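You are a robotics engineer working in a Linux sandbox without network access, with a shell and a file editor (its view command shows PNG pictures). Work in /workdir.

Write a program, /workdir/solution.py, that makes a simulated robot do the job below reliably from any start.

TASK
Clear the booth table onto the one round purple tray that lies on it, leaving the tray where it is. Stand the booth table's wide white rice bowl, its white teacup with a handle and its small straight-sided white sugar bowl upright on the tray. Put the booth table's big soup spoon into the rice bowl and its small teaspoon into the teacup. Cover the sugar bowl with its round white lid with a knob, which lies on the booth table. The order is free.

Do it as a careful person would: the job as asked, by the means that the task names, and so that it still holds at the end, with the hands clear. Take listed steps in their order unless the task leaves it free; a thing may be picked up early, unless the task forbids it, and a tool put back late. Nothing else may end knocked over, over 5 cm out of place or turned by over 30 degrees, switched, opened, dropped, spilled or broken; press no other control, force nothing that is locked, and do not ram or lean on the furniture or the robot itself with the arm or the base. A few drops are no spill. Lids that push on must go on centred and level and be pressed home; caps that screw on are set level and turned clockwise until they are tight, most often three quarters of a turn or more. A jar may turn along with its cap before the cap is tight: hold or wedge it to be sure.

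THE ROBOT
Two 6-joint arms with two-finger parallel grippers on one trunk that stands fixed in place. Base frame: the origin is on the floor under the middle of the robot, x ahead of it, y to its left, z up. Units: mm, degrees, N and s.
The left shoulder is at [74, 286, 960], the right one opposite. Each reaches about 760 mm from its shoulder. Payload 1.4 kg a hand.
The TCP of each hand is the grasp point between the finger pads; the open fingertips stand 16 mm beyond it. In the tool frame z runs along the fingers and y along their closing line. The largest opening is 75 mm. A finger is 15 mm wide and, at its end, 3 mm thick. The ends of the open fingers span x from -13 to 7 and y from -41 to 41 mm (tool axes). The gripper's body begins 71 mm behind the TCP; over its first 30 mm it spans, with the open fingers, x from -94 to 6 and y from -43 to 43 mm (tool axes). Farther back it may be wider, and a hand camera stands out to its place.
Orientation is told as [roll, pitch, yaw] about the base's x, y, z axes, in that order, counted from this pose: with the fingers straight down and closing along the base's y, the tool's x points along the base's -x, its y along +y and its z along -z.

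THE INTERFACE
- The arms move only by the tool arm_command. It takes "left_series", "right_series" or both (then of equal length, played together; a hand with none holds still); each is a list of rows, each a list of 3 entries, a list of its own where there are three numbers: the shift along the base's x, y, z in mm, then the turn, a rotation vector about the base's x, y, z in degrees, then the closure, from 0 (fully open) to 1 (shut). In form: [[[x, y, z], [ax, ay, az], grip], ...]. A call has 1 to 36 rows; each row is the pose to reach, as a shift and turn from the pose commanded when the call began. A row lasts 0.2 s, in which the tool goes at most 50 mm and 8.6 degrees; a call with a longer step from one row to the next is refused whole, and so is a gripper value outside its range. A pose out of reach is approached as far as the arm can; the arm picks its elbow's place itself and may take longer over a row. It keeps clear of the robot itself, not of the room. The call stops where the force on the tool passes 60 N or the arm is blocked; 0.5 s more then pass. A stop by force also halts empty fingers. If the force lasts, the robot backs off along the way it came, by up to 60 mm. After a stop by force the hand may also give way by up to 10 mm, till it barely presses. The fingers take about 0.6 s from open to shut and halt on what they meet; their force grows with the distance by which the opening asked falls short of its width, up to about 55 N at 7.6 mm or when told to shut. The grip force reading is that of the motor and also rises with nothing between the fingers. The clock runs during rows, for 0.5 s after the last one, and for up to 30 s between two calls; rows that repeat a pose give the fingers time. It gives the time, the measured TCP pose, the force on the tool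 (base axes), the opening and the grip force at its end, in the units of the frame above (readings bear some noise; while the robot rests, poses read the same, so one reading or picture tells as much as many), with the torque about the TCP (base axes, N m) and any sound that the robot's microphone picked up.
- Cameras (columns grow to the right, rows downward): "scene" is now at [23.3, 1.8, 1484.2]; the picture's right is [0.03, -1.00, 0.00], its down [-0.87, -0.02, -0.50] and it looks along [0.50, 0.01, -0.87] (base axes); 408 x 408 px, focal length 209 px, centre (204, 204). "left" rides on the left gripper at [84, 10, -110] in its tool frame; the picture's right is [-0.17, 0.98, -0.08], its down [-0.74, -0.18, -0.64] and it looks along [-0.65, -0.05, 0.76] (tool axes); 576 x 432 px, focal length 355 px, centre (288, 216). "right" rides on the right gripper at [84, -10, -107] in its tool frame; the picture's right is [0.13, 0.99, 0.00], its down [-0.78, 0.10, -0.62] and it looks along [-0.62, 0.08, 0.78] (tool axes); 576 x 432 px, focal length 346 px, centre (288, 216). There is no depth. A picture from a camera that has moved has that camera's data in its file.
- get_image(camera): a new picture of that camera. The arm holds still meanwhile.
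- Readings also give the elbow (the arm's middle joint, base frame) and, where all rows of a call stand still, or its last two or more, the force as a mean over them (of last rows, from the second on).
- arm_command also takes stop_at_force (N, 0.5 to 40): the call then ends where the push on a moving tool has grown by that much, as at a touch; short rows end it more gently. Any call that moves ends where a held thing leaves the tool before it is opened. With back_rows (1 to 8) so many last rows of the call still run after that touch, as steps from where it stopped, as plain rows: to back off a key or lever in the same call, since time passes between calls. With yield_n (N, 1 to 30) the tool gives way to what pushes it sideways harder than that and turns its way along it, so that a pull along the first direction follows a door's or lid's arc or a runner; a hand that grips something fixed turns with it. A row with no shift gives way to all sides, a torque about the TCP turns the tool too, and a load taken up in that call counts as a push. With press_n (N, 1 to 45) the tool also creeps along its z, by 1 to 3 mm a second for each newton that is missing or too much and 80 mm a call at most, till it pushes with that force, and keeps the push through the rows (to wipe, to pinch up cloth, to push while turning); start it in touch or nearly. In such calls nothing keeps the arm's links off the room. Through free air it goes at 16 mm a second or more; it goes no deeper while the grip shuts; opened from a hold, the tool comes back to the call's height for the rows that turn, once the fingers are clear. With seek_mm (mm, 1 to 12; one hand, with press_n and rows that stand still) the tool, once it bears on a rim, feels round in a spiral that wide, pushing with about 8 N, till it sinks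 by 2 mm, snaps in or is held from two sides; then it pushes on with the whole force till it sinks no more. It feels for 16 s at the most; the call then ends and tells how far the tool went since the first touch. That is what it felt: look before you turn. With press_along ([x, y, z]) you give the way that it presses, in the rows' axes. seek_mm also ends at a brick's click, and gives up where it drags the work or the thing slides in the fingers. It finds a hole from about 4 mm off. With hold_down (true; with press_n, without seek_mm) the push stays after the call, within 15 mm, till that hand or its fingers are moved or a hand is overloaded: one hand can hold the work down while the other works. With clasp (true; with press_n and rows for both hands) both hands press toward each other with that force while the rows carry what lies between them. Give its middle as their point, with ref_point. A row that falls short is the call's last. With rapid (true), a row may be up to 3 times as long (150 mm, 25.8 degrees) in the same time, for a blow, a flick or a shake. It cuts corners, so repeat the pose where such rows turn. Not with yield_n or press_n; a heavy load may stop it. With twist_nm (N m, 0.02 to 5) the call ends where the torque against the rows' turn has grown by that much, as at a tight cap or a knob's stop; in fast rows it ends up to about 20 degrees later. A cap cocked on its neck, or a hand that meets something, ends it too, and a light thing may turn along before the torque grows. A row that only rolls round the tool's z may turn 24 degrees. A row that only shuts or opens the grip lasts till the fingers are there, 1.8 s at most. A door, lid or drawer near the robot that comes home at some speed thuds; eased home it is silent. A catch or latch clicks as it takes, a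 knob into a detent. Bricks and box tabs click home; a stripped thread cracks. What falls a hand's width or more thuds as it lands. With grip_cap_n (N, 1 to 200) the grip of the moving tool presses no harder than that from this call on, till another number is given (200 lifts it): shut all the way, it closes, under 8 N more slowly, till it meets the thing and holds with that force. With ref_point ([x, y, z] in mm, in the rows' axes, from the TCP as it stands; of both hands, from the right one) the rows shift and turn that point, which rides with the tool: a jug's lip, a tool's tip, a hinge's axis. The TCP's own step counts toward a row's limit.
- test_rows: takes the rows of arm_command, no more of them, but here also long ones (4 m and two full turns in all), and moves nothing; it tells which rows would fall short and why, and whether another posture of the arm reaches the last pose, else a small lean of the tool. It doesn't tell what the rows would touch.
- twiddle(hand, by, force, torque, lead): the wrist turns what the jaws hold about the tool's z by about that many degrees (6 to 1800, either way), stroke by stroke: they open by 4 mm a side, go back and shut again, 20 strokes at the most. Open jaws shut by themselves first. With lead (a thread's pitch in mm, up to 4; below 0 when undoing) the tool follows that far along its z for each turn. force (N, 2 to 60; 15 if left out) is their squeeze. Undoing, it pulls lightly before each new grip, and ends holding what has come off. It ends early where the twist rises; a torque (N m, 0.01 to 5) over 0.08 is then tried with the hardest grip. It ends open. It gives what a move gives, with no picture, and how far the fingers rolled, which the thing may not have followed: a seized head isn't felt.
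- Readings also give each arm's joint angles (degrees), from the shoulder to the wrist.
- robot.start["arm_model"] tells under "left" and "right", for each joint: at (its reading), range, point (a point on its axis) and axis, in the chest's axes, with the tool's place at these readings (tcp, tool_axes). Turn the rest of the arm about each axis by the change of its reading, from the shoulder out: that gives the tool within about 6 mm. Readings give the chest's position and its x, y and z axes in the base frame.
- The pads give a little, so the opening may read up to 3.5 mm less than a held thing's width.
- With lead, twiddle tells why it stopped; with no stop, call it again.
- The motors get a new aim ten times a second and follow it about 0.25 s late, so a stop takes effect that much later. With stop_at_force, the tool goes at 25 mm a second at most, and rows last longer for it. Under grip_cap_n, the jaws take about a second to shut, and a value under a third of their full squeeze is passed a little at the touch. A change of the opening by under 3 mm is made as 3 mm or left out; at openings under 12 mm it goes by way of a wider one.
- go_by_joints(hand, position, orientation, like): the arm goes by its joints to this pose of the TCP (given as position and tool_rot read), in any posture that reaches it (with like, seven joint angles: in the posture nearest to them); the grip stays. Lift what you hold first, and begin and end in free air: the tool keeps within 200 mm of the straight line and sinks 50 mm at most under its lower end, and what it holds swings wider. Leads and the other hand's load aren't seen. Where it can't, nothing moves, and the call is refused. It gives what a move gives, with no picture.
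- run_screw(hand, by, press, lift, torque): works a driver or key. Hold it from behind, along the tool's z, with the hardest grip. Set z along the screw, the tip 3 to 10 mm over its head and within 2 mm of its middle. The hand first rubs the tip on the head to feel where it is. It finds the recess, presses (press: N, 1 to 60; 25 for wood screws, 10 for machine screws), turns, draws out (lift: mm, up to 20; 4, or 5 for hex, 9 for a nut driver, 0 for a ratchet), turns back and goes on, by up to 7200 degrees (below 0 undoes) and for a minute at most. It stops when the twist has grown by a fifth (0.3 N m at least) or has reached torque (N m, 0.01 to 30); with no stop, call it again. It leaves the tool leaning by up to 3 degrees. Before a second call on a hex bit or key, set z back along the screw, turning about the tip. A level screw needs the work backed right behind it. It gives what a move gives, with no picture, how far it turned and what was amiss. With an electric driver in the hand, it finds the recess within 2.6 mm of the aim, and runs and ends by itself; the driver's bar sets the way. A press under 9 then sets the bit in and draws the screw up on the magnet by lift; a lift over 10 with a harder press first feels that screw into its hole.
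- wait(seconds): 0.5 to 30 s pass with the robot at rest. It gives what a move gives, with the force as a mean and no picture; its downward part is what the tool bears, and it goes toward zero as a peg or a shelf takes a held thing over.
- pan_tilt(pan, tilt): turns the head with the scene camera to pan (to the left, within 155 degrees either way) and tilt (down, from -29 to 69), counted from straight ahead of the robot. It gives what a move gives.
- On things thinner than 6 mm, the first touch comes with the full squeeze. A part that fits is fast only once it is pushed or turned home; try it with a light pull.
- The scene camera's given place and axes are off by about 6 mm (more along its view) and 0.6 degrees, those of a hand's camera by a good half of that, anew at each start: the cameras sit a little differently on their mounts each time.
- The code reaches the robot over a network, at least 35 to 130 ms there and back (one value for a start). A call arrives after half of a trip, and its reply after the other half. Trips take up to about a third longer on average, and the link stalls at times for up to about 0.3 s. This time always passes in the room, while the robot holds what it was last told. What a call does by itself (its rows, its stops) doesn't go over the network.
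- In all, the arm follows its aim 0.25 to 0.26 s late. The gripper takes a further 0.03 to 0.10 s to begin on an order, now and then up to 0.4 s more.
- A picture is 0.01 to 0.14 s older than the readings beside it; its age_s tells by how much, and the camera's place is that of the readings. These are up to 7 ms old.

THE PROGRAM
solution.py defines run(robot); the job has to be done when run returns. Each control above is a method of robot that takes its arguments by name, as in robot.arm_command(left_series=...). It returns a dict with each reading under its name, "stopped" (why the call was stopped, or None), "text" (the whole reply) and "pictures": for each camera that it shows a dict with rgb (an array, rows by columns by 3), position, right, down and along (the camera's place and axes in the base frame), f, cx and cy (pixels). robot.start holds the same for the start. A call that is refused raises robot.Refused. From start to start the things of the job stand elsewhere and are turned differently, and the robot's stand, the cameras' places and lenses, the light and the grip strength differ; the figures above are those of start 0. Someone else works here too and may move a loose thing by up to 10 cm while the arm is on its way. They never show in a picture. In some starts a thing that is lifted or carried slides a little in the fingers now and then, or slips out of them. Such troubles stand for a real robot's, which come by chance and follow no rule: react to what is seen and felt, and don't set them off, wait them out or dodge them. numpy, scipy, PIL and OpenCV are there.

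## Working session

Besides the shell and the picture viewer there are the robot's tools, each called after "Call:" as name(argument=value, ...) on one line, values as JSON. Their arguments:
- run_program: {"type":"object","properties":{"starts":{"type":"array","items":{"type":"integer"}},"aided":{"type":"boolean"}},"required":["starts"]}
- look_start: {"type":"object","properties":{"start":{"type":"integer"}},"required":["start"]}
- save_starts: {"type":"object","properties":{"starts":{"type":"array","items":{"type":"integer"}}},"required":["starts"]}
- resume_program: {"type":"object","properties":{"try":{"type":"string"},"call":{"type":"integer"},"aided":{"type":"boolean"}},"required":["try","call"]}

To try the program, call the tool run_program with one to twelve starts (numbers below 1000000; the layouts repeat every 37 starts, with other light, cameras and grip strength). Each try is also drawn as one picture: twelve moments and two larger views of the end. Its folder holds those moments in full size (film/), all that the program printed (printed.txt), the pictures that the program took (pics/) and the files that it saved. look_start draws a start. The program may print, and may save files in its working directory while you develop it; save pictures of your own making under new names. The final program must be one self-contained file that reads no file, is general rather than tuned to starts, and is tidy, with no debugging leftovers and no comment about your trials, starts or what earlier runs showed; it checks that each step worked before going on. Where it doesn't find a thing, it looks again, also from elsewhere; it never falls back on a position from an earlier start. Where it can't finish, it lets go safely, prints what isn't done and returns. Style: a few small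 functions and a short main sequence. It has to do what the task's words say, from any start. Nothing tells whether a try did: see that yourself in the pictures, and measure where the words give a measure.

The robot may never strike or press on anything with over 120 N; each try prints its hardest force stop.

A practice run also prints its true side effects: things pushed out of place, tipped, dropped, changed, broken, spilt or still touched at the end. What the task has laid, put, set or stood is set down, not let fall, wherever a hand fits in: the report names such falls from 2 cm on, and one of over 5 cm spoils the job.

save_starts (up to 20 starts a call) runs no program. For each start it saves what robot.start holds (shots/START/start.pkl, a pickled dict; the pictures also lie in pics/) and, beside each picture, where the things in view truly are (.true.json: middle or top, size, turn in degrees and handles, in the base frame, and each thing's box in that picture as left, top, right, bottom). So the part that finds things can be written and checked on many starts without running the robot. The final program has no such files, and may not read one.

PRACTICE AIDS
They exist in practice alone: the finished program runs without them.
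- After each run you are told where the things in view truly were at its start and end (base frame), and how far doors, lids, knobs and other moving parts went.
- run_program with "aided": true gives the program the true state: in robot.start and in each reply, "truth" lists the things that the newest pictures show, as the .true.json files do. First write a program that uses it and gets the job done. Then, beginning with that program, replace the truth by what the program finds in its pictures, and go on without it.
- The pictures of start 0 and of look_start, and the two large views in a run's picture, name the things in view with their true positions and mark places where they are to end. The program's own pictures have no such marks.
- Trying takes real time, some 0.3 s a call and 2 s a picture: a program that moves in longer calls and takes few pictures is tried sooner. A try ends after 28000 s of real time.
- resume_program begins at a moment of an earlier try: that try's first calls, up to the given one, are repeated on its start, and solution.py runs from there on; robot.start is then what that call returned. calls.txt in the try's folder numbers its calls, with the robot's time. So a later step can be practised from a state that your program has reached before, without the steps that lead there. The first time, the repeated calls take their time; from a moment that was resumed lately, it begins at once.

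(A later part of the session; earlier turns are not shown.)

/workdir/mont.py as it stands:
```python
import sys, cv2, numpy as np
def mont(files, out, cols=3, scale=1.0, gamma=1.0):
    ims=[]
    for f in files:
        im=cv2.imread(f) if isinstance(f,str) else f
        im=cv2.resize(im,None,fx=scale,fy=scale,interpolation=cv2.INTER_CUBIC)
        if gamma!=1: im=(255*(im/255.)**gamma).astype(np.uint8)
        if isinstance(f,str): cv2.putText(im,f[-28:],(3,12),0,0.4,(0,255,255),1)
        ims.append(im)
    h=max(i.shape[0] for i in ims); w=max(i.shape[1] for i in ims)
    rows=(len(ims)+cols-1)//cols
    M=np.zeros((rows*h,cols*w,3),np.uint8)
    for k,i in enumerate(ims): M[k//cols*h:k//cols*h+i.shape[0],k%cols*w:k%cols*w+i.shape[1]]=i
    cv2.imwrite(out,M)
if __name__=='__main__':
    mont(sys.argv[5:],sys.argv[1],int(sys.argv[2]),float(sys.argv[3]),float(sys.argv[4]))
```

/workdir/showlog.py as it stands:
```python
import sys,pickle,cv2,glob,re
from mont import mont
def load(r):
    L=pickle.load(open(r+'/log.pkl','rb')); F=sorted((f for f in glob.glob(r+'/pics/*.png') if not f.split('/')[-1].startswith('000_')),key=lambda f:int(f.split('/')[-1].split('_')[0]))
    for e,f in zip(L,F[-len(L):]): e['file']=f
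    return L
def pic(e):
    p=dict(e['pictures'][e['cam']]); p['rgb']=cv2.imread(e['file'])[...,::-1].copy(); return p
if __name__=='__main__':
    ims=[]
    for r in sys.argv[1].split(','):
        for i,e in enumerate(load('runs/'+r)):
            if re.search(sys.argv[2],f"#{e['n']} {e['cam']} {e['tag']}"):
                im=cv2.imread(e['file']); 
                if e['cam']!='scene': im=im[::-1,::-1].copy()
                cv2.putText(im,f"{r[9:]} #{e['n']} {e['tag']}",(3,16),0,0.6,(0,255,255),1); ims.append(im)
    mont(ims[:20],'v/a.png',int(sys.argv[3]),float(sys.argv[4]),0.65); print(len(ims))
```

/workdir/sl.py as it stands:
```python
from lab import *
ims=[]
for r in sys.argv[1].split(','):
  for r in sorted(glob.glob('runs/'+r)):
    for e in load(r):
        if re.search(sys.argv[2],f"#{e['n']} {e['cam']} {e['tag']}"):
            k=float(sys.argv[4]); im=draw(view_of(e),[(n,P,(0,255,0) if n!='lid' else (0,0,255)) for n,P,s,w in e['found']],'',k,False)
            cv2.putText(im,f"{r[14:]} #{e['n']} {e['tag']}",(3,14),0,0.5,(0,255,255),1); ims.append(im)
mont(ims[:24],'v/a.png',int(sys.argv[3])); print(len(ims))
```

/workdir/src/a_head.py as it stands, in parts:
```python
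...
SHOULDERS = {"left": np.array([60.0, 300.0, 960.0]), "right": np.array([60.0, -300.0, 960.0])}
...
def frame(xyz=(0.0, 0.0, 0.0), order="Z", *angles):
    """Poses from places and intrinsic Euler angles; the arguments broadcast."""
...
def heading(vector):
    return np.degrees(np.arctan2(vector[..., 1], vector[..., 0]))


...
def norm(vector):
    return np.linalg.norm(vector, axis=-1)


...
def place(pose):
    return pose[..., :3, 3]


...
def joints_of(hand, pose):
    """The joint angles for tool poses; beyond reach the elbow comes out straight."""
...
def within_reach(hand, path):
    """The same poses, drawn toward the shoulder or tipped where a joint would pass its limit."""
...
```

Call:
run_program(starts=[0,2,3,9], aided=true)

```text
start 0: the program ran to its end; ended at 447 s after 215 calls; force stops 0; side effects: none; picture: runs/017_start0/film.png
truly, at the start (base frame, mm): used rice bowl middle [500.0, -204.0, 779.0], turned -30.0 degrees; tray top [746.0, -49.0, 753.0], turned 61.0 degrees; used teacup middle [350.0, -115.0, 780.0], turned 103.0 degrees; sugar bowl middle [444.0, 28.0, 782.0], turned 61.0 degrees; sugar bowl lid middle [596.0, -339.0, 768.0], turned 43.0 degrees; used soup spoon middle [543.0, 274.0, 759.0], turned -132.0 degrees; teaspoon middle [264.0, 190.0, 757.0], turned -174.0 degrees; ordering sticker middle [599.0, -369.0, 750.0], turned -42.0 degrees
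truly, at the end (base frame, mm): used rice bowl middle [681.0, 62.0, 783.0], turned -7.0 degrees; tray top [746.0, -49.0, 753.0], turned 61.0 degrees; used teacup middle [626.0, -63.0, 784.0], turned 19.0 degrees; sugar bowl middle [698.0, -173.0, 786.0], turned -22.0 degrees; sugar bowl lid middle [699.0, -174.0, 829.0], turned 0.0 degrees; used soup spoon middle [695.0, 108.0, 807.0], turned -106.0 degrees; teaspoon middle [598.0, -93.0, 808.0], turned 56.0 degrees
37 Trouble: the rice bowl has moved
50 Trouble: the rice bowl is not where it was
136    lid gape 0.5 score 0.68 [ 0.2  2.2 -1.2] [ 1. -1. 43.]
real 563s

start 2: the program ran to its end; ended at 423 s after 208 calls; force stops 0; side effects: none; picture: runs/017_start2/film.png
truly, at the start (base frame, mm): used rice bowl middle [496.0, -242.0, 782.0], turned 135.0 degrees; tray top [772.0, -111.0, 756.0], turned 21.0 degrees; used teacup middle [342.0, -109.0, 783.0], turned -46.0 degrees; sugar bowl middle [411.0, 6.0, 785.0], turned 30.0 degrees; sugar bowl lid middle [599.0, -382.0, 771.0], turned 39.0 degrees; used soup spoon middle [606.0, 233.0, 761.0], turned 64.0 degrees; teaspoon middle [198.0, 188.0, 759.0], turned 153.0 degrees
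truly, at the end (base frame, mm): used rice bowl middle [709.0, 0.0, 786.0], turned 72.0 degrees; tray top [772.0, -111.0, 756.0], turned 21.0 degrees; used teacup middle [724.0, -233.0, 787.0], turned -161.0 degrees; sugar bowl middle [643.0, -142.0, 789.0], turned 65.0 degrees; sugar bowl lid middle [643.0, -143.0, 832.0], turned 8.0 degrees; used soup spoon middle [678.0, -38.0, 809.0], turned 49.0 degrees; teaspoon middle [727.0, -260.0, 810.0], turned 74.0 degrees
38 Trouble: the rice bowl has moved
126    lid gape 0.5 score 0.74 [ 0.8  0.9 -1.5] [ 0. -1. 43.]
  !! 173 ['stopped in row 6 (left hand): the held thing left the tool; the commanded pose is now the measured one']
173 Trouble: the left arm stopped: stopped in row 6 (left hand): the held thing left the tool; the commanded pose is now the measured one
real 517s

start 3: the program ran to its end; ended at 511 s after 223 calls; force stops 0; side effects: none; picture: runs/017_start3/film.png
truly, at the start (base frame, mm): used rice bowl middle [431.0, 197.0, 790.0], turned 12.0 degrees; tray top [753.0, 6.0, 764.0], turned 53.0 degrees; used teacup middle [329.0, 55.0, 791.0], turned 5.0 degrees; sugar bowl middle [524.0, -163.0, 792.0], turned -126.0 degrees; sugar bowl lid middle [636.0, -262.0, 778.0], turned 48.0 degrees; used soup spoon middle [504.0, 328.0, 769.0], turned 32.0 degrees; teaspoon middle [260.0, 193.0, 767.0], turned 17.0 degrees; ordering sticker middle [642.0, -291.0, 760.0], turned -37.0 degrees
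truly, at the end (base frame, mm): used rice bowl middle [673.0, 107.0, 794.0], turned -48.0 degrees; tray top [753.0, 6.0, 764.0], turned 53.0 degrees; used teacup middle [746.0, -115.0, 795.0], turned -26.0 degrees; sugar bowl middle [618.0, -32.0, 796.0], turned -133.0 degrees; sugar bowl lid middle [619.0, -31.0, 840.0], turned 46.0 degrees; used soup spoon middle [678.0, 159.0, 818.0], turned -83.0 degrees; teaspoon middle [289.0, 70.0, 767.0], turned -60.0 degrees
111    lid gape 0.1 score 0.71 [ 0.6  2.  -1.1] [ 1.  1. 44.]
143 Trouble: the teaspoon is not where it was
157 Trouble: the fingers missed the teaspoon
  !! 167 ["right hand out of reach, approached as far as the arm can: row 7 (row 7: the arm would meet the robot's body; short by 7.0 mm and 0.0 degrees)"]
167 Trouble: the right arm stopped: it fell short
176 Trouble: the teaspoon is not where it was
185 Trouble: the teaspoon is not where it was
Not done: the teaspoon is not in the teacup.
real 633s

start 9: the program ran to its end; ended at 586 s after 272 calls; force stops 0; side effects: none; picture: runs/017_start9/film.png
truly, at the start (base frame, mm): used rice bowl middle [631.0, 247.0, 785.0], turned 89.0 degrees; used teacup middle [475.0, 266.0, 786.0], turned 47.0 degrees; sugar bowl middle [310.0, 340.0, 788.0], turned -12.0 degrees; sugar bowl lid middle [762.0, 273.0, 774.0], turned 95.0 degrees; used soup spoon middle [310.0, 215.0, 764.0], turned 173.0 degrees
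truly, at the end (base frame, mm): used rice bowl middle [578.0, 653.0, 789.0], turned 130.0 degrees; tray top [653.0, 551.0, 759.0], turned 78.0 degrees; used teacup middle [547.0, 512.0, 790.0], turned -2.0 degrees; sugar bowl middle [630.0, 425.0, 792.0], turned 56.0 degrees; sugar bowl lid middle [630.0, 425.0, 835.0], turned 159.0 degrees; used soup spoon middle [622.0, 631.0, 812.0], turned 150.0 degrees; teaspoon middle [558.0, 492.0, 814.0], turned 135.0 degrees; toothpick holder lid middle [-514.0, 498.0, 820.0], turned 95.0 degrees; toothpick holder middle [-514.0, 498.0, 787.0], turned 95.0 degrees
98 Trouble: the sugar bowl is not where it was
146    lid gape 1.4 score 0.62 [ 0.6  0.2 -0.7] [ 0.  0. 43.]
183 Trouble: the teaspoon is not in the teacup
194 Trouble: the teaspoon has moved
203 Trouble: the teaspoon has moved
212 Trouble: the teaspoon is not where it was
221 Trouble: the teaspoon has moved
230 Trouble: the teaspoon has moved
Not done: the teaspoon is not in the teacup.
real 665s
```

```bash
cd /workdir && cat > tr.sh <<'EOF'
# tr.sh run from to [all]
awk -v a=$2 -v b=$3 -v all=$4 '{n=($1=="#")?$2:$1} n+0>=a && n+0<=b && ($1=="#" || (all && $2!="image"))' runs/$1/trace.txt | cut -c1-190
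EOF
for s in 0 2 3 9; do grep "lid at" runs/017_start$s/trace.txt | cut -c1-130 | sed -n '1,4p;7p;10p'; echo; done; bash tr.sh 017_start0 30 50 | grep -v survey; echo; bash tr.sh 017_start9 90 98;  bash tr.sh 017_start9 165 204
```

```text
# 124    lid at [-2.1  0.3 10.1] true [-5.1  0.4 11. ] 3 ([699.0, -173.0, 786.0], -20.0, 0, [753.0, 818.0])
# 125    lid at [-2.   0.5  2.5] true [-2.9  0.8  5. ] 3 ([697.0, -174.0, 786.0], -21.0, 0, [753.0, 818.0])
# 126    lid at [-2.4  0.3 -0.8] true [-1.9  0.5  2. ] 3 ([696.0, -174.0, 786.0], -21.0, 0, [753.0, 818.0])
# 127    lid at [ 2.7 -1.  -0.9] true [ 1.  -0.3  2. ] 3 ([698.0, -173.0, 786.0], -22.0, 0, [753.0, 818.0])
# 130    lid at [-1.6 -0.4 -0.4] true [-2.2 -0.4  1. ] 3 ([697.0, -173.0, 786.0], -21.0, 0, [753.0, 819.0])
# 133    lid at [ 2.3  0.4 -1.9] true [ 0.7 -1.2  1. ] 2 ([698.0, -173.0, 786.0], -22.0, 0, [753.0, 819.0])

# 114    lid at [-2.4 -0.7 11.1] true [-4.4 -0.9 12. ] 2 ([642.0, -142.0, 789.0], 65.0, 0, [756.0, 821.0])
# 115    lid at [-1.2  1.7 -1.8] true [-1.2 -0.7  0. ] 2 ([640.0, -142.0, 789.0], 65.0, 0, [756.0, 821.0])
# 116    lid at [ 0.7 -0.8 -1.5] true [ 1.  -0.3  1. ] 3 ([640.0, -142.0, 789.0], 65.0, 0, [756.0, 821.0])
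# 117    lid at [ 4.4 -1.2 -1.2] true [0.3 1.  1. ] 3 ([644.0, -142.0, 789.0], 65.0, 0, [756.0, 821.0])
# 120    lid at [-0.  -0.8 -0.4] true [-1.9  0.5  1. ] 3 ([642.0, -142.0, 789.0], 65.0, 1, [755.0, 823.0])
# 123    lid at [ 2.7  0.8 -0.6] true [-0.3 -1.   1. ] 3 ([643.0, -142.0, 789.0], 65.0, 0, [756.0, 821.0])

# 99    lid at [-0.8 -1.  14.4] true [-5.  -0.6 15. ] 2 ([620.0, -30.0, 796.0], -130.0, 0, [764.0, 829.0])
# 100    lid at [0.4 1.3 6.2] true [-3.6 -0.2  8. ] 3 ([620.0, -30.0, 796.0], -130.0, 0, [764.0, 829.0])
# 101    lid at [ 0.4 -0.4 -0.9] true [-1.4 -0.4  2. ] 3 ([618.0, -31.0, 796.0], -131.0, 0, [764.0, 829.0])
# 102    lid at [ 3.6 -2.3 -0.9] true [0.5 0.9 2. ] 3 ([620.0, -31.0, 796.0], -132.0, 0, [764.0, 829.0])
# 105    lid at [-0.6  1.2 -0.7] true [-0.9  0.5  0. ] 1 ([616.0, -31.0, 796.0], -132.0, 0, [764.0, 829.0])
# 108    lid at [ 2.6  1.2 -2.3] true [ 2.2 -0.1  0. ] 0 ([617.0, -32.0, 796.0], -133.0, 0, [764.0, 829.0])

# 134    lid at [-0.3 -0.9 13.8] true [-2.2 -0.1 14. ] 4 ([631.0, 429.0, 792.0], 56.0, 0, [759.0, 824.0])
# 135    lid at [-0.4  2.4  0.4] true [-1.9  1.2  2. ] 4 ([630.0, 428.0, 792.0], 56.0, 0, [759.0, 824.0])
# 136    lid at [ 0.3 -0.8  0.1] true [-0.4 -1.4  1. ] 3 ([630.0, 428.0, 792.0], 55.0, 0, [759.0, 824.0])
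# 137    lid at [ 2.6 -1.9 -0.9] true [-0.4 -1.4  1. ] 2 ([632.0, 428.0, 792.0], 55.0, 0, [759.0, 824.0])
# 140    lid at [ 1.   0.3 -1. ] true [-0.5  0.9  0. ] 1 ([631.0, 427.0, 792.0], 55.0, 0, [759.0, 824.0])
# 143    lid at [ 1.5  0.6 -1.3] true [ 0.  0. -1.] 0 ([630.0, 425.0, 792.0], 56.0, 0, [759.0, 824.0])

#   31 observe tray 0.52 [744.2 -45.7 761.1] yaw -0 tilt [-2.4  1.3] ([746.0, -49.0, 764.0], 61.0, 0, [749.0, 778.0])
#   33 observe rice bowl 0.76 [ 498.5 -198.4  783.1] yaw -0 tilt [-2.9  1.4] ([500.0, -204.0, 779.0], -30.0, 0, [749.0, 809.0])
#   35 observe rice bowl 0.41 [ 459.9 -187.5  768.8] yaw 0 tilt [7.4 3.4] ([465.0, -164.0, 779.0], -30.0, 0, [749.0, 810.0])
#   37 observe rice bowl 0.42 [ 448.2 -181.7  775. ] yaw 0 tilt [0.7 4.9] ([448.0, -169.0, 779.0], -32.0, 0, [749.0, 810.0])
# 37 Trouble: the rice bowl has moved
# 42 MOVE rice bowl left 0.9  [-60.  18.  35.] [-75.  18.  35.]
#   44 observe tray 0.49 [745.3 -43.8 762.1] yaw -0 tilt [-2.5  1.5] ([746.0, -49.0, 764.0], 61.0, 0, [749.0, 778.0])
#   46 observe rice bowl 0.75 [ 435.5 -164.3  782.8] yaw -0 tilt [-2.6  1.6] ([439.0, -171.0, 779.0], -36.0, 0, [749.0, 810.0])
#   48 observe rice bowl 0.51 [ 435.2 -173.2  775.6] yaw 0 tilt [0.5 2.5] ([439.0, -171.0, 779.0], -36.0, 0, [749.0, 810.0])
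#   50 observe rice bowl 0.31 [ 426.5 -163.3  781.5] yaw -0 tilt [-2.  5.] ([439.0, -171.0, 779.0], -36.0, 0, [749.0, 810.0])
# 50 Trouble: the rice bowl is not where it was

#   90 gripped 18.5 lid 0.00 [769.9 272.8 783.4] yaw -0 tilt [-0.1 -0.9] ([763.0, 273.0, 774.0], 95.0, 0, [756.0, 792.0])
#   93 held lid 0.55 [631.4 428.9 864.5] yaw 1 tilt [-0.9  3. ] ([627.0, 429.0, 861.0], 96.0, 2, [841.0, 881.0])
#   93 observe sugar bowl 0.50 [636.5 430.1 795.5] yaw -0 tilt [ 0.8 -1.5] ([631.0, 429.0, 792.0], 56.0, 0, [759.0, 824.0])
#   93 under sugar bowl 0.51 [636.3 429.9 795.3] yaw -0 tilt [ 0.6 -1.3] ([631.0, 429.0, 792.0], 56.0, 0, [759.0, 824.0])
#   98 held lid 0.52 [631.7 428.2 872.1] yaw -0 tilt [-1.1 -0.7] ([628.0, 429.0, 868.0], 95.0, 2, [849.0, 887.0])
#   98 observe sugar bowl 0.31 [636.2 427.  797. ] yaw 0 tilt [-3.1 -3. ] ([631.0, 429.0, 792.0], 56.0, 0, [759.0, 824.0])
# 98 Trouble: the sugar bowl is not where it was
#   166 observe teacup 0.74 [532.5 512.1 787.9] yaw -0 tilt [-2.1  2.3] ([547.0, 512.0, 790.0], -2.0, 0, [759.0, 821.0])
#   167 goal teaspoon 0.00 [552.5 494.2 828.3] yaw 135 tilt [-36.8 -36.8] ([550.0, 497.0, 903.0], 136.0, 55, [842.0, 965.0])
#   178 down True teaspoon 0.00 [553.5 495.1 818.5] yaw 135 tilt [-36.5 -36.9] ([556.0, 495.0, 823.0], 136.0, 55, [761.0, 885.0])
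#   183 observe teacup 0.81 [535.2 514.4 793.3] yaw -0 tilt [-1.3  1.8] ([547.0, 512.0, 790.0], -2.0, 0, [759.0, 821.0])
#   183 inside teaspoon 0.29 [563.8 492.3 817.2] yaw 145 tilt [-17.1 -32. ] ([558.0, 492.0, 814.0], 135.0, 44, [759.0, 868.0])
# 183 Trouble: the teaspoon is not in the teacup
#   188 survey teacup 0.74 [543.9 532.4 785. ] yaw 0 tilt [0. 0.] ([547.0, 512.0, 790.0], -2.0, 0, [759.0, 821.0])
#   188 survey rice bowl 0.61 [588.8 680.8 784. ] yaw 0 tilt [0. 0.] ([578.0, 653.0, 789.0], 130.0, 0, [759.0, 819.0])
#   190 observe teaspoon 0.25 [382.6 164.1 759.3] yaw -4 tilt [0.  0.4] ([558.0, 492.0, 814.0], 135.0, 44, [759.0, 868.0])
#   192 observe teaspoon 0.42 [112.1 985.6 761.6] yaw -87 tilt [0.2 0. ] ([558.0, 492.0, 814.0], 135.0, 44, [759.0, 868.0])
# 192 MOVE teaspoon left 17.7 RELAY [112.9 -28.   38. ] [90.  0. 38.]
#   194 observe teaspoon 0.41 [152.7 943.7 758.8] yaw -85 tilt [0.6 0.1] ([558.0, 492.0, 814.0], 135.0, 44, [759.0, 868.0])
# 194 Trouble: the teaspoon has moved
#   199 survey teacup 0.74 [535.1 525.1 795.8] yaw 0 tilt [0. 0.] ([547.0, 512.0, 790.0], -2.0, 0, [759.0, 821.0])
#   199 survey rice bowl 0.58 [579.  670.5 794.8] yaw 0 tilt [0. 0.] ([578.0, 653.0, 789.0], 130.0, 0, [759.0, 819.0])
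#   201 observe teaspoon 0.40 [133.4 977.9 771.5] yaw -87 tilt [-0.6 -0. ] ([558.0, 492.0, 814.0], 135.0, 44, [759.0, 868.0])
# 201 MOVE teaspoon left 17.3 RELAY [112.7 -28.   38. ] [-0.  0. 38.]
#   203 observe teaspoon 0.42 [107.6 954.5 768.6] yaw 96 tilt [0.3 0. ] ([558.0, 492.0, 814.0], 135.0, 44, [759.0, 868.0])
# 203 Trouble: the teaspoon has moved
```

```bash
cd /workdir && bash tr.sh 017_start3 112 186 | grep -v "survey [rt][ie][ca][ec]"; bash tr.sh 017_start3 152 157 1;  bash tr.sh 017_start3 165 168 1; echo; bash tr.sh 017_start2 163 180 1; python3 sl.py '017_start[039]' '#(50 .*rice|98 .*sugar|183 .*inside|(143|151|176|185) .*teaspoon|(192|194|201) .*teaspoon)' 4 0.8
```

```text
#   116 observe teaspoon 0.48 [252.1 208.8 751.7] yaw 16 tilt [ 0.1 -0.4] ([260.0, 193.0, 767.0], 17.0, 0, [760.0, 774.0])
# 116 MOVE teaspoon left 6.5 RELAY [ 15.9   0.  -40. ] [-60.  -0. -40.]
#   119 observe teaspoon 0.54 [250.1 189.4 754.5] yaw 18 tilt [ 0.5 -1.8] ([260.0, 193.0, 767.0], 17.0, 0, [760.0, 774.0])
#   121 observe teaspoon 0.41 [253.2 191.6 757. ] yaw 17 tilt [-0.2  0.7] ([260.0, 193.0, 767.0], 17.0, 0, [760.0, 774.0])
#   125 gripped 7.2 teaspoon 0.00 [252.9 190.1 779.2] yaw 18 tilt [-0.1 -0.2] ([260.0, 192.0, 771.0], 18.0, 8, [757.0, 786.0])
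#   132 down teaspoon 0.00 [291.4  76.9 781.8] yaw -60 tilt [0.  0.1] ([292.0, 66.0, 771.0], -60.0, 10, [756.0, 787.0])
#   140 observe teaspoon 0.52 [279.1  67.1 753.2] yaw -60 tilt [-0.7 -0.4] ([289.0, 70.0, 767.0], -60.0, 5, [759.0, 775.0])
# 140 MOVE teaspoon right 2.4  [120.4   0.   20. ] [-3.1  9.2 73. ]
#   143 observe teaspoon 0.36 [266.6 104.3 744.8] yaw -65 tilt [-0.5 -0.3] ([289.0, 70.0, 767.0], -60.0, 5, [759.0, 775.0])
# 143 Trouble: the teaspoon is not where it was
#   150 observe teaspoon 0.51 [290.9  80.5 748.3] yaw -62 tilt [-0.3 -0.1] ([289.0, 70.0, 767.0], -60.0, 5, [759.0, 775.0])
# 150 MOVE teaspoon right 2.5  [118.2   0.   30. ] [-3.1  9.2 83. ]
#   152 observe teaspoon 0.50 [273.8  87.2 748.9] yaw -61 tilt [-0.8 -0.5] ([289.0, 70.0, 767.0], -60.0, 5, [759.0, 775.0])
#   154 observe teaspoon 0.45 [266.8 102.4 752.5] yaw -62 tilt [2.  1.1] ([289.0, 70.0, 767.0], -60.0, 5, [759.0, 775.0])
#   157 gripped 0.0 teaspoon 0.00 [262.6 114.7 779.8] yaw -60 tilt [ 0.4 -0.3] ([289.0, 70.0, 767.0], -60.0, 5, [759.0, 775.0])
# 157 Trouble: the fingers missed the teaspoon
#   164 observe teaspoon 0.44 [284.9  88.6 749. ] yaw -60 tilt [-0.6 -0.3] ([289.0, 70.0, 767.0], -60.0, 5, [759.0, 775.0])
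# 164 MOVE teaspoon right 2.9  [119.9   0.    0. ] [ 51.8 -25.8  61.1]
#   166 observe teaspoon 0.53 [272.3  91.  753.9] yaw -61 tilt [0.5 0.3] ([289.0, 70.0, 767.0], -60.0, 5, [759.0, 775.0])
# 167 Trouble: the right arm stopped: it fell short
#   174 observe teaspoon 0.46 [293.   77.7 743.1] yaw -61 tilt [0. 0.] ([289.0, 70.0, 767.0], -60.0, 5, [759.0, 775.0])
# 174 MOVE teaspoon right 4.3  [118.9   0.   30. ] [-3.1  9.2 83. ]
#   176 observe teaspoon 0.37 [265.8 107.8 750.7] yaw -66 tilt [0.7 0.3] ([289.0, 70.0, 767.0], -60.0, 5, [759.0, 775.0])
# 176 Trouble: the teaspoon is not where it was
#   183 observe teaspoon 0.47 [291.2  79.  747.6] yaw -61 tilt [-0. -0.] ([289.0, 70.0, 767.0], -60.0, 5, [759.0, 775.0])
# 183 MOVE teaspoon right 4.3  [118.8   0.   30. ] [-3.1  9.2 83. ]
#   185 observe teaspoon 0.38 [279.1 102.4 748.6] yaw -60 tilt [0.6 0.4] ([289.0, 70.0, 767.0], -60.0, 5, [759.0, 775.0])
# 185 Trouble: the teaspoon is not where it was
#   152 observe teaspoon 0.50 [273.8  87.2 748.9] yaw -61 tilt [-0.8 -0.5] ([289.0, 70.0, 767.0], -60.0, 5, [759.0, 775.0])
153 348.3 r 9 [ -40.3   29.5 -128.6] [258.1, 118.3, 785.2] [0.4, -29.1, 119.1] F [4.1, 3.4, 1.6] w 35.5 0.1 
#   154 observe teaspoon 0.45 [266.8 102.4 752.5] yaw -62 tilt [2.  1.1] ([289.0, 70.0, 767.0], -60.0, 5, [759.0, 775.0])
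155 351.3 r 6 [-11.9  26.3 -11.9] [254.4, 130.0, 784.0] [0.4, -26.9, 116.6] F [1.1, -6.5, 8.5] w 35.5 0.0 
156 352.6 r 4 [-1.3  1.1 13.4] [245.1, 147.8, 790.4] [-0.9, -30.4, 120.0] F [-0.4, -1.3, 1.9] w 35.8 0.0 
157 354.0 r 3 [0. 0. 0.] [244.1, 147.2, 787.1] [-0.5, -30.2, 119.8] F [-1.5, -3.6, 1.6] w 0.0 41.2 
#   157 gripped 0.0 teaspoon 0.00 [262.6 114.7 779.8] yaw -60 tilt [ 0.4 -0.3] ([289.0, 70.0, 767.0], -60.0, 5, [759.0, 775.0])
# 157 Trouble: the fingers missed the teaspoon
165 379.0 r 26 [ 3.1 39.5  3. ] [291.5, 95.7, 903.3] [0.9, 10.0, 149.9] F [-0.8, 0.4, 0.0] w 75.0 0.1 
#   166 observe teaspoon 0.53 [272.3  91.  753.9] yaw -61 tilt [0.5 0.3] ([289.0, 70.0, 767.0], -60.0, 5, [759.0, 775.0])
167 383.6 r 8 [ -30.6   16.4 -121.6] [260.5, 118.5, 814.9] [-0.9, -0.4, 119.4] F [1.2, 5.0, 1.0] w 36.0 0.0 ["right hand out of reach, approached as far as the arm can: row 7 (row 7: the arm
# 167 Trouble: the right arm stopped: it fell short
168 384.9 r 3 [0. 0. 0.] [260.1, 117.5, 814.0] [-0.7, -0.2, 119.2] F [-0.1, -0.2, 1.9] w 52.0 0.0 

#   163 observe soup spoon 0.58 [599.  237.2 744.5] yaw 67 tilt [ 2.3 -1. ] ([606.0, 233.0, 761.0], 64.0, 0, [752.0, 771.0])
164 343.8 l 5 [  -0.5  -48.  -127.3] [584.7, 200.9, 784.2] [0.2, 14.5, -112.5] F [-14.0, 6.4, 0.8] w 36.0 0.0 
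#   165 observe soup spoon 0.53 [592.7 231.3 744.2] yaw 68 tilt [ 1.3 -0.5] ([606.0, 233.0, 761.0], 64.0, 0, [752.0, 771.0])
166 346.3 l 4 [-4.9 -9.1 -2.7] [576.2, 194.2, 767.6] [-0.4, 13.9, -112.8] F [6.7, -2.9, -1.9] w 36.0 0.2 
167 347.7 l 4 [ -2.5   2.2 -15.9] [577.3, 192.9, 766.5] [0.1, 14.0, -112.4] F [-3.8, 1.6, 0.9] w 36.0 0.0 
168 348.8 l 3 [-1.8  2.5 -6.3] [578.0, 193.4, 763.6] [0.2, 14.1, -112.6] F [0.3, 0.0, 3.6] w 36.0 0.2 
169 350.0 l 3 [ 3.  -1.9 -1. ] [578.0, 193.1, 763.4] [0.0, 14.1, -112.4] F [-7.1, 3.2, 2.2] w 36.0 0.5 
170 351.5 l 5 [ 2.3 -0.4 18.7] [576.3, 194.2, 765.7] [-0.3, 14.1, -112.6] F [-10.3, 3.8, -0.3] w 36.0 0.0 
171 352.9 l 3 [0. 0. 0.] [577.1, 194.0, 766.7] [-0.1, 14.1, -112.6] F [0.0, 0.0, 0.6] w 9.7 50.8 
#   171 gripped 9.7 soup spoon 0.00 [593.  232.3 758.3] yaw 67 tilt [0.1 0.1] ([605.0, 233.0, 761.0], 63.0, 0, [752.0, 771.0])
172 354.6 l 6 [ 0.6 -0.8 32.4] [575.8, 192.9, 791.1] [-0.4, 13.5, -112.6] F [-6.7, 3.4, -1.8] w 9.7 49.9 
173 356.3 l 36 [-65.7 -85.1  97.7] [561.7, 192.9, 848.2] [-0.9, 13.7, -107.2] F [-3.0, -0.3, -0.4] w 0.0 38.5 ['stopped in row 6 (left hand): the held thing left the tool; the commanded pose
# 173 Trouble: the left arm stopped: stopped in row 6 (left hand): the held thing left the tool; the commanded pose is now the measured one
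174 357.7 l 3 [0. 0. 0.] [561.9, 193.3, 848.3] [-0.8, 13.6, -107.1] F [1.5, -0.7, 0.7] w 15.8 0.1 
175 359.6 l 7 [-8.4  0.7 39.1] [554.7, 195.2, 880.0] [-0.9, 13.6, -107.3] F [7.8, -2.5, -0.2] w 15.8 0.2 
176 365.2 l 25 [-365.6  453.7  192.7] [190.3, 647.1, 1076.2] [0.0, -29.4, 68.9] F [2.9, 3.2, 3.5] w 15.8 0.1 
#   178 survey rice bowl 0.62 [722.7   1.3 759.3] yaw 0 tilt [0. 0.] ([708.0, -1.0, 786.0], 72.0, 0, [756.0, 816.0])
179 373.4 l 27 [ 375.7 -428.  -170.9] [566.1, 220.6, 902.4] [-0.5, 29.4, -120.1] F [-0.3, -0.3, 0.3] w 74.9 0.0 
#   180 observe soup spoon 0.43 [584.1 209.9 743.7] yaw 65 tilt [ 0.5 -0.2] ([590.0, 207.0, 762.0], 64.0, 17, [745.0, 778.0])
# 180 MOVE soup spoon left 3.1  [-114.5    0.     0. ] [-90.2  45.2  54.5]
11
```

View /workdir/v/a.png

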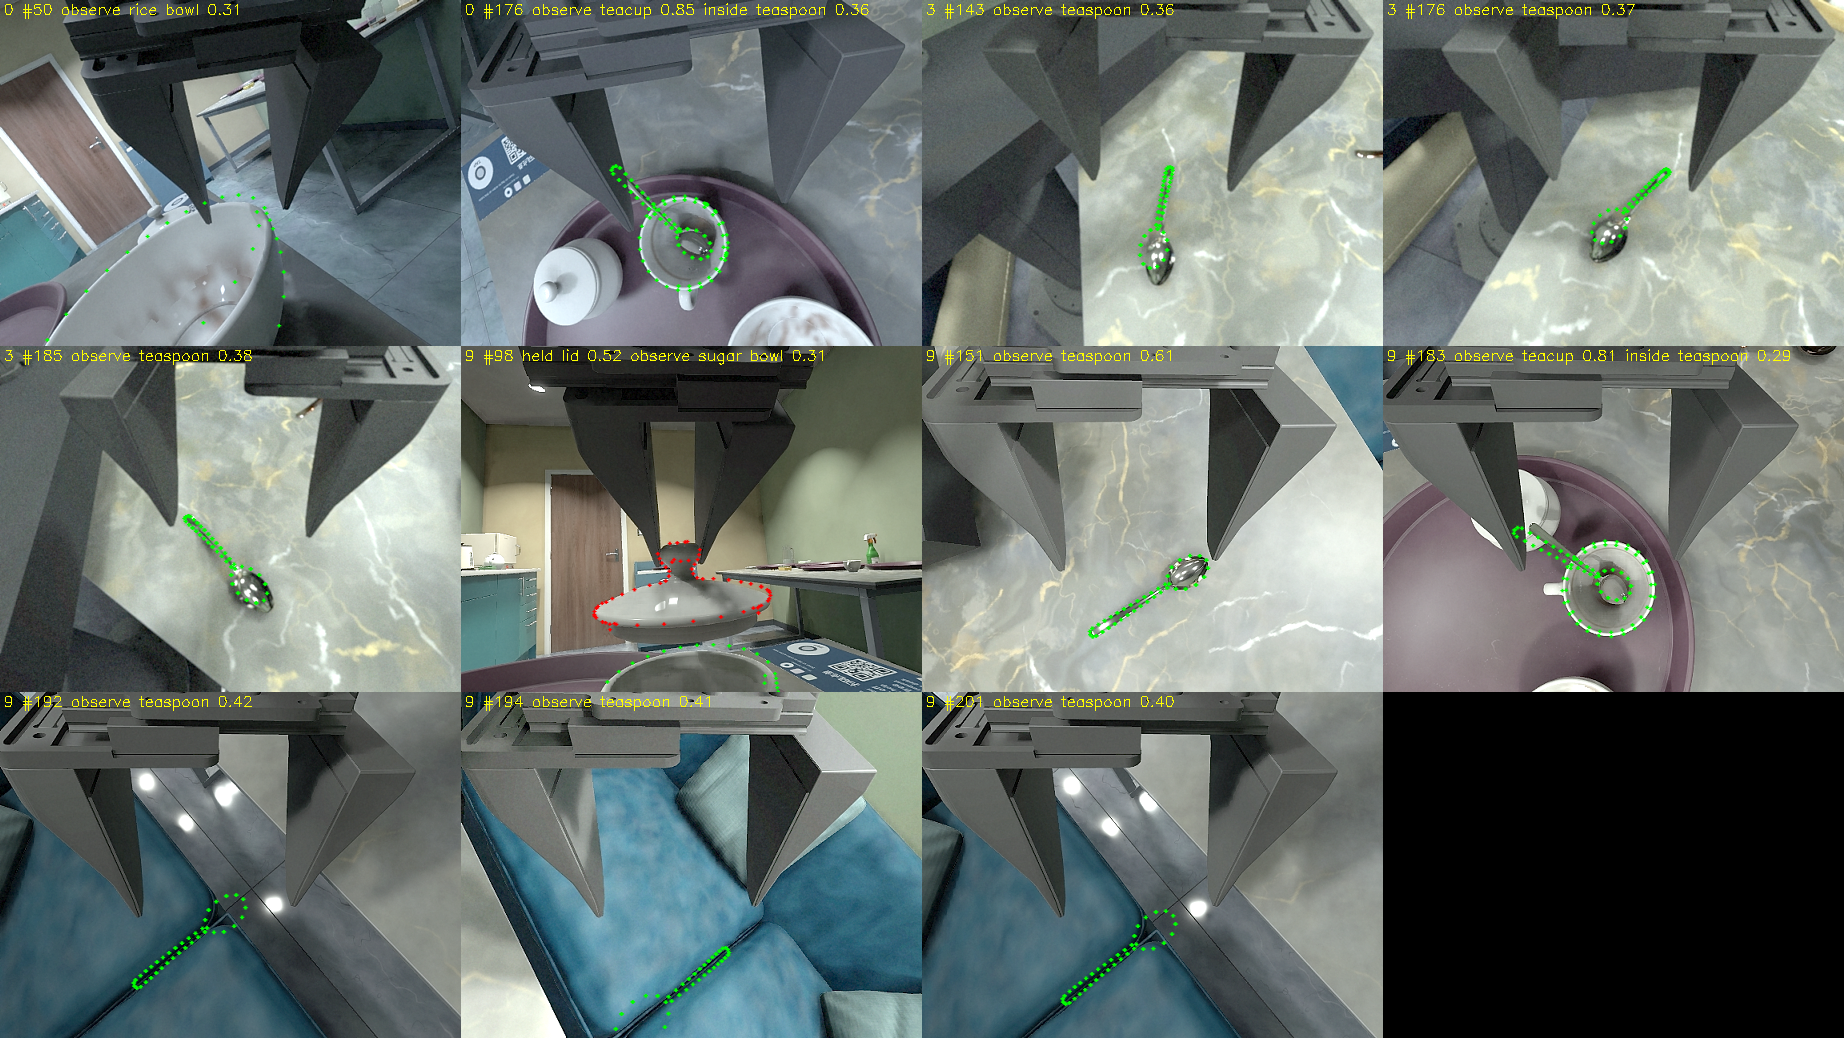

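```bash
cd /workdir && cat > t_ease.py <<'EOF'
from lab import *
E=[]
for r in sorted(glob.glob('runs/'+sys.argv[1])):
    for n,h,held,p0,a0,T,a1,p1 in pickle.load(open(r+'/eases.pkl','rb')):
        R=frame((0,0,0),'Z',heading(place(T)-SHOULDERS[h]))[:3,:3]; e=(place(p1)-place(T))@R; w=(place(within_reach(h,T[None])[0])-place(T))@R
        E.append((held,*e))
        if norm(e[:2])>float(sys.argv[2]) or e[2]<-7: print(r[9:],n,h[0],held,'step',(place(T)-place(p0))@R,'err',e,'pull',w,'elbow %.0f'%joints_of(h,T)[2])
for k in sorted({e[0] for e in E}):
    a=np.array([e[1:] for e in E if e[0]==k]); print(k,len(a),np.median(a,0),a.std(0))
EOF
python3 t_ease.py '017_*' 4.5; for s in 0 2 3 9; do echo $s; grep -E "^#.*(survey|observe) (sugar|rice|teacup|tray)" runs/017_start$s/trace.txt | python3 -c "
import sys,re,numpy as np
A={}
for l in sys.stdin:
    v=[float(x) for x in re.findall(r'-?\d+\.?\d*',l[l.index('['):])]
    A.setdefault(l.split()[2]+('T' if 'tray' in l else ''),[]).append(v[2]-v[8])
for k,a in A.items(): print('  ',k,np.round(a).astype(int)[:24])
"; done
```

```text
start0 20 r teacup step [ 10.    3.4 -12.2] err [-4.5 -0.9 -7.3] pull [ 0. -0.  0.] elbow 31
start0 21 r teacup step [ 4.5  0.9 -4.7] err [-6.5 -0.3 -6.3] pull [0. 0. 0.] elbow 35
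start0 22 r teacup step [6.5 0.3 2.3] err [-6.8 -1.1 -9.7] pull [-0.  0.  0.] elbow 36
start0 24 r teacup step [0.  0.  0.5] err [-6.  0. -4.] pull [ 0. -0.  0.] elbow 35
start0 26 r  step [ 0.  0. 40.] err [-7.6 -0.1  8.5] pull [-8.  0.  0.] elbow 14
start0 66 l rice bowl step [ 1.5  1.2 29.7] err [-12.   -0.5 -17.2] pull [ 0. -0.  0.] elbow 80
start0 69 l rice bowl step [11.5  2.1 -8.6] err [-10.8  -0.5 -15.3] pull [0. 0. 0.] elbow 32
start0 70 l rice bowl step [10.8  0.5  3.3] err [-6.3 -0.9 -8.3] pull [-0.  0. -0.] elbow 34
start0 71 l rice bowl step [6.3 0.9 4.3] err [-5.9  0.1 -5.4] pull [-0.  0. -0.] elbow 35
start0 75 l  step [ 0.  0. 40.] err [-5.3  0.4 -2.9] pull [-4.  0.  0.] elbow 26
start0 89 r sugar bowl step [ 1.6 -2.4 29. ] err [ -6.4  -2.4 -11. ] pull [ 0. -0.  0.] elbow 89
start0 92 r sugar bowl step [13.4  1.2 -8.8] err [ -9.4  -0.9 -13.9] pull [ 0.  0. -0.] elbow 28
start0 93 r sugar bowl step [9.4 0.9 1.9] err [ -7.5  -1.3 -12. ] pull [0. 0. 0.] elbow 31
start0 94 r sugar bowl step [7.5 1.3 8. ] err [-4.5  0.5 -5.6] pull [0. 0. 0.] elbow 31
start0 97 r  step [ 0.  0. 40.] err [-10.3  -0.5  -5.6] pull [-8.  0.  0.] elbow 14
start0 113 r lid step [-3.4 -1.7 24.3] err [-4.2  0.9 -7.1] pull [0. 0. 0.] elbow 64
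start0 116 r lid step [-7.2  1.2 -9.5] err [ -5.    1.5 -10.8] pull [ 0.  0. -0.] elbow 71
start0 117 r lid step [ 5.  -1.5 10.8] err [ -4.5   0.3 -10. ] pull [ 0.  0. -0.] elbow 71
start0 121 r lid step [  2.   -1.9 -13.6] err [-4.4  0.1 -7.5] pull [ 0. -0.  0.] elbow 75
start0 198 l soup spoon step [ 1.8  4.6 -4.9] err [-3.9 -1.  -7.4] pull [-0.  0.  0.] elbow 64
start2 17 r sugar bowl step [ 2.1  0.3 31.7] err [-4.4  0.9 -6. ] pull [0. 0. 0.] elbow 80
start2 20 r sugar bowl step [  7.6  -3.8 -11.7] err [ -8.    0.7 -11.3] pull [ 0. -0. -0.] elbow 35
start2 21 r sugar bowl step [ 8.  -0.7 -0.7] err [-6.5  0.5 -5. ] pull [ 0. -0.  0.] elbow 38
start2 22 r sugar bowl step [ 6.5 -0.5  1. ] err [-6.5  0.7 -3.1] pull [ 0. -0.  0.] elbow 38
start2 23 r sugar bowl step [ 6.5 -0.7 -0.9] err [-5.7  0.5 -2.7] pull [ 0. -0. -0.] elbow 39
start2 24 r sugar bowl step [ 5.7 -0.5 -1.3] err [-4.8  0.8  0.1] pull [ 0. -0.  0.] elbow 40
start2 54 r rice bowl step [ 1.6 -1.4 29.2] err [-2.3 -4.4 -9.9] pull [-0. -0.  0.] elbow 89
start2 57 r rice bowl step [  7.6 -10.    8.6] err [ -4.7   4.8 -11. ] pull [-0. -0.  0.] elbow 45
start2 81 r teacup step [4.1 1.  0. ] err [ -8.9   1.1 -19.3] pull [ 0.  0. -0.] elbow 36
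start2 82 r teacup step [ 8.9 -1.1  7.3] err [-5.  -0.2 -9.2] pull [-0.  0. -0.] elbow 38
start2 83 r teacup step [5.  0.2 5.2] err [-4.7  0.3 -5. ] pull [-0.  0. -0.] elbow 39
start2 84 r teacup step [ 4.7 -0.3  1. ] err [-4.7 -0.3 -1.4] pull [-0.  0.  0.] elbow 39
start2 103 r lid step [ 1.9 -1.  28.9] err [-5.2  1.1 -7.2] pull [-0. -0.  0.] elbow 68
start2 106 r lid step [ -1.2  -6.2 -11.4] err [ -6.    0.2 -10.3] pull [0. 0. 0.] elbow 68
start2 107 r lid step [ 6.  -0.2 10.3] err [ -5.8   0.4 -10. ] pull [0. 0. 0.] elbow 68
start2 108 r lid step [ 5.8 -0.4 10. ] err [-3.6  0.3 -7.4] pull [0. 0. 0.] elbow 68
start2 109 r lid step [ 3.6 -0.3  7.4] err [-5.2  0.  -9.3] pull [0. 0. 0.] elbow 68
start2 111 r lid step [  6.3  -1.2 -10.3] err [-5.6 -0.2 -7.7] pull [0. 0. 0.] elbow 71
start2 144 r teaspoon step [  6.3   0.2 -18.7] err [-1.3  0.1 -7.2] pull [-0. -0.  0.] elbow 32
start2 175 l  step [ 0.  0. 30.] err [-7.4  0.4  1.7] pull [-8. -0. -0.] elbow 14
start2 196 l soup spoon step [  0.3   0.1 -27.7] err [-4.9 -0.5 -9.1] pull [ 0.  0. -0.] elbow 67
start3 17 r sugar bowl step [ 2.3 -0.3 30.4] err [ -8.5  -0.1 -10.1] pull [ 0. -0.  0.] elbow 108
start3 20 r sugar bowl step [10.5 -1.2 -0.4] err [-11.6   3.4 -12.5] pull [-4.  0.  0.] elbow 23
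start3 21 r sugar bowl step [11.6 -3.4  0.5] err [ -4.6  -0.1 -10.6] pull [-0. -0.  0.] elbow 29
start3 22 r sugar bowl step [4.6 0.1 6.6] err [-4.6 -0.4 -6. ] pull [ 0. -0.  0.] elbow 30
start3 26 r  step [ 0.  0. 40.] err [-7.   0.6  5.7] pull [-8.  0. -0.] elbow 14
start3 43 l rice bowl step [10.4  1.3 -9.1] err [-12.9  -1.1 -14.1] pull [-0. -0. -0.] elbow 37
start3 44 l rice bowl step [12.9  1.1  2.1] err [-7.2 -0.5 -5.1] pull [-0.  0.  0.] elbow 40
start3 45 l rice bowl step [7.2 0.5 1.1] err [-5.  -1.6 -1.6] pull [ 0. -0. -0.] elbow 40
start3 63 r teacup step [-2.4 -0.4 26.2] err [-6.   0.1 -6.2] pull [-0.  0. -0.] elbow 130
start3 66 r teacup step [22.8  2.8  1.5] err [ -6.1  -0.8 -11.8] pull [-0.  0.  0.] elbow 36
start3 128 l teaspoon step [ 23.5   1.5 -12.9] err [-17.   -0.    0.1] pull [-16.  -0.  -0.] elbow 66
start3 129 l teaspoon step [ 17.    0.  -12.1] err [-7.5 -0.8 -1. ] pull [-7.  -0.1 -1.2] elbow 66
start3 130 l teaspoon step [ 7.5  0.8 -3. ] err [-6.9  0.2  1.3] pull [-8.  0. -0.] elbow 66
start3 135 l  step [ 0.  0. 40.] err [-22.5  -0.4  -3.3] pull [-23.   -0.1  -1.2] elbow 69
start3 155 r  step [ 18.2  23.1 -13.1] err [ -8.8 -15.2  11.9] pull [0. 0. 0.] elbow 87
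start3 187 r  step [ 0.  0. 30.] err [-4.7 -0.9 -4.7] pull [0. 0. 0.] elbow 50
start9 20 l teacup step [ -0.5   5.4 -16.1] err [-5.4 -1.  -6.8] pull [-0. -0.  0.] elbow 61
start9 21 l teacup step [ 5.4  1.  -5.2] err [-4.5 -1.  -4.7] pull [0. 0. 0.] elbow 63
start9 42 l rice bowl step [ 5.9 -0.3 32.1] err [-11.2   0.3 -13.1] pull [ 0. -0. -0.] elbow 79
start9 45 l rice bowl step [ -2.6  -3.  -11.6] err [ -9.2   1.2 -11.3] pull [0. 0. 0.] elbow 33
start9 46 l rice bowl step [ 9.2 -1.2 -0.7] err [-6.6  0.5 -5.4] pull [0. 0. 0.] elbow 36
start9 47 l rice bowl step [ 6.6 -0.5  1.4] err [-5.6  0.5 -2.2] pull [0. 0. 0.] elbow 36
start9 68 l sugar bowl step [ 0.6  1.2 -9.4] err [ -7.5  -1.4 -11.4] pull [0. 0. 0.] elbow 48
start9 69 l sugar bowl step [ 7.5  1.4 -0.6] err [-6.9 -0.1 -5.6] pull [-0. -0.  0.] elbow 50
start9 70 l sugar bowl step [6.9 0.1 1.6] err [-5.5 -0.5 -7.6] pull [-0. -0.  0.] elbow 51
start9 87 l  step [  1.    0.7 -11.3] err [-5.3 -0.1 -2.3] pull [-4.  0.  0.] elbow 26
start9 91 l lid step [-2.1 -0.2 23.9] err [-4.2  0.3 -7.6] pull [ 0.  0. -0.] elbow 28
start9 101 l lid step [  6.3  -1.7 -16.9] err [ -5.    0.4 -11.5] pull [0. 0. 0.] elbow 38
start9 103 l lid step [-0.5  0.3 -4.8] err [ -5.5  -0.2 -11.8] pull [0. 0. 0.] elbow 38
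start9 125 l lid step [-2.4 -0.6 21.2] err [-3.2 -0.4 -8.4] pull [ 0. -0. -0.] elbow 36
 128 [-0.7  0.1  0.2] [2.9 1.6 3.2]
lid 80 [-1.5  0.2 -1.3] [2.6 0.8 5. ]
rice bowl 25 [-4.3 -0.1 -2.3] [4.  1.8 6.3]
soup spoon 42 [-1.7 -0.1 -2. ] [1.3 0.6 2.5]
sugar bowl 25 [-4.8  0.2 -5.6] [2.7 1.1 4.6]
teacup 26 [-3.2 -0.2 -2.5] [3.  0.6 5.2]
teaspoon 40 [-1.   0.1 -1.1] [3.1 0.7 3.5]
0
   survey [-1  0  0  0 -3  1  0 -4  0 -1 -5 -1 -1 -5 -5 -5 -4 -4 -5 -5 -6]
   observe [  8   5   2   2   4 -10  -4   4  -3   2  14   8   7  12   7   7  13  12
  15   3   7   8   7]
   observeT [15 -3 -2  5 14]
2
   survey [-23 -23 -23 -27 -23 -23 -26 -22 -22 -27 -22 -26 -27 -26 -26 -25 -25 -27
 -27]
   observe [ 13  10   2   2  -8 -11  -8   7   9  24   8   8  14   8   6   8   9  14
  -6 -10]
   observeT [  4 -10   1   6]
3
   survey [-21 -21 -21 -24 -21 -21 -24 -21 -25 -24 -24 -24 -24 -24 -25 -25 -24 -24
 -25 -25 -25 -25 -25 -25]
   observe [ 4  8  8  8 -1 -3 -3  9 12 27 14 12 13  0 -2]
   observeT [ 12 -15   2]
9
   survey [ 1  2  2 -3 -6 -2 10  7  7  8  8  8  6  6  6  6  6 -5 -5  6  6 -7 -7  8]
   observe [ 3 -1  0  0 -2 -1 -2  0 -1 -1  0  4  5  0  6  5 -2  3  3  5]
   observeT [-3 -8 -1]
```

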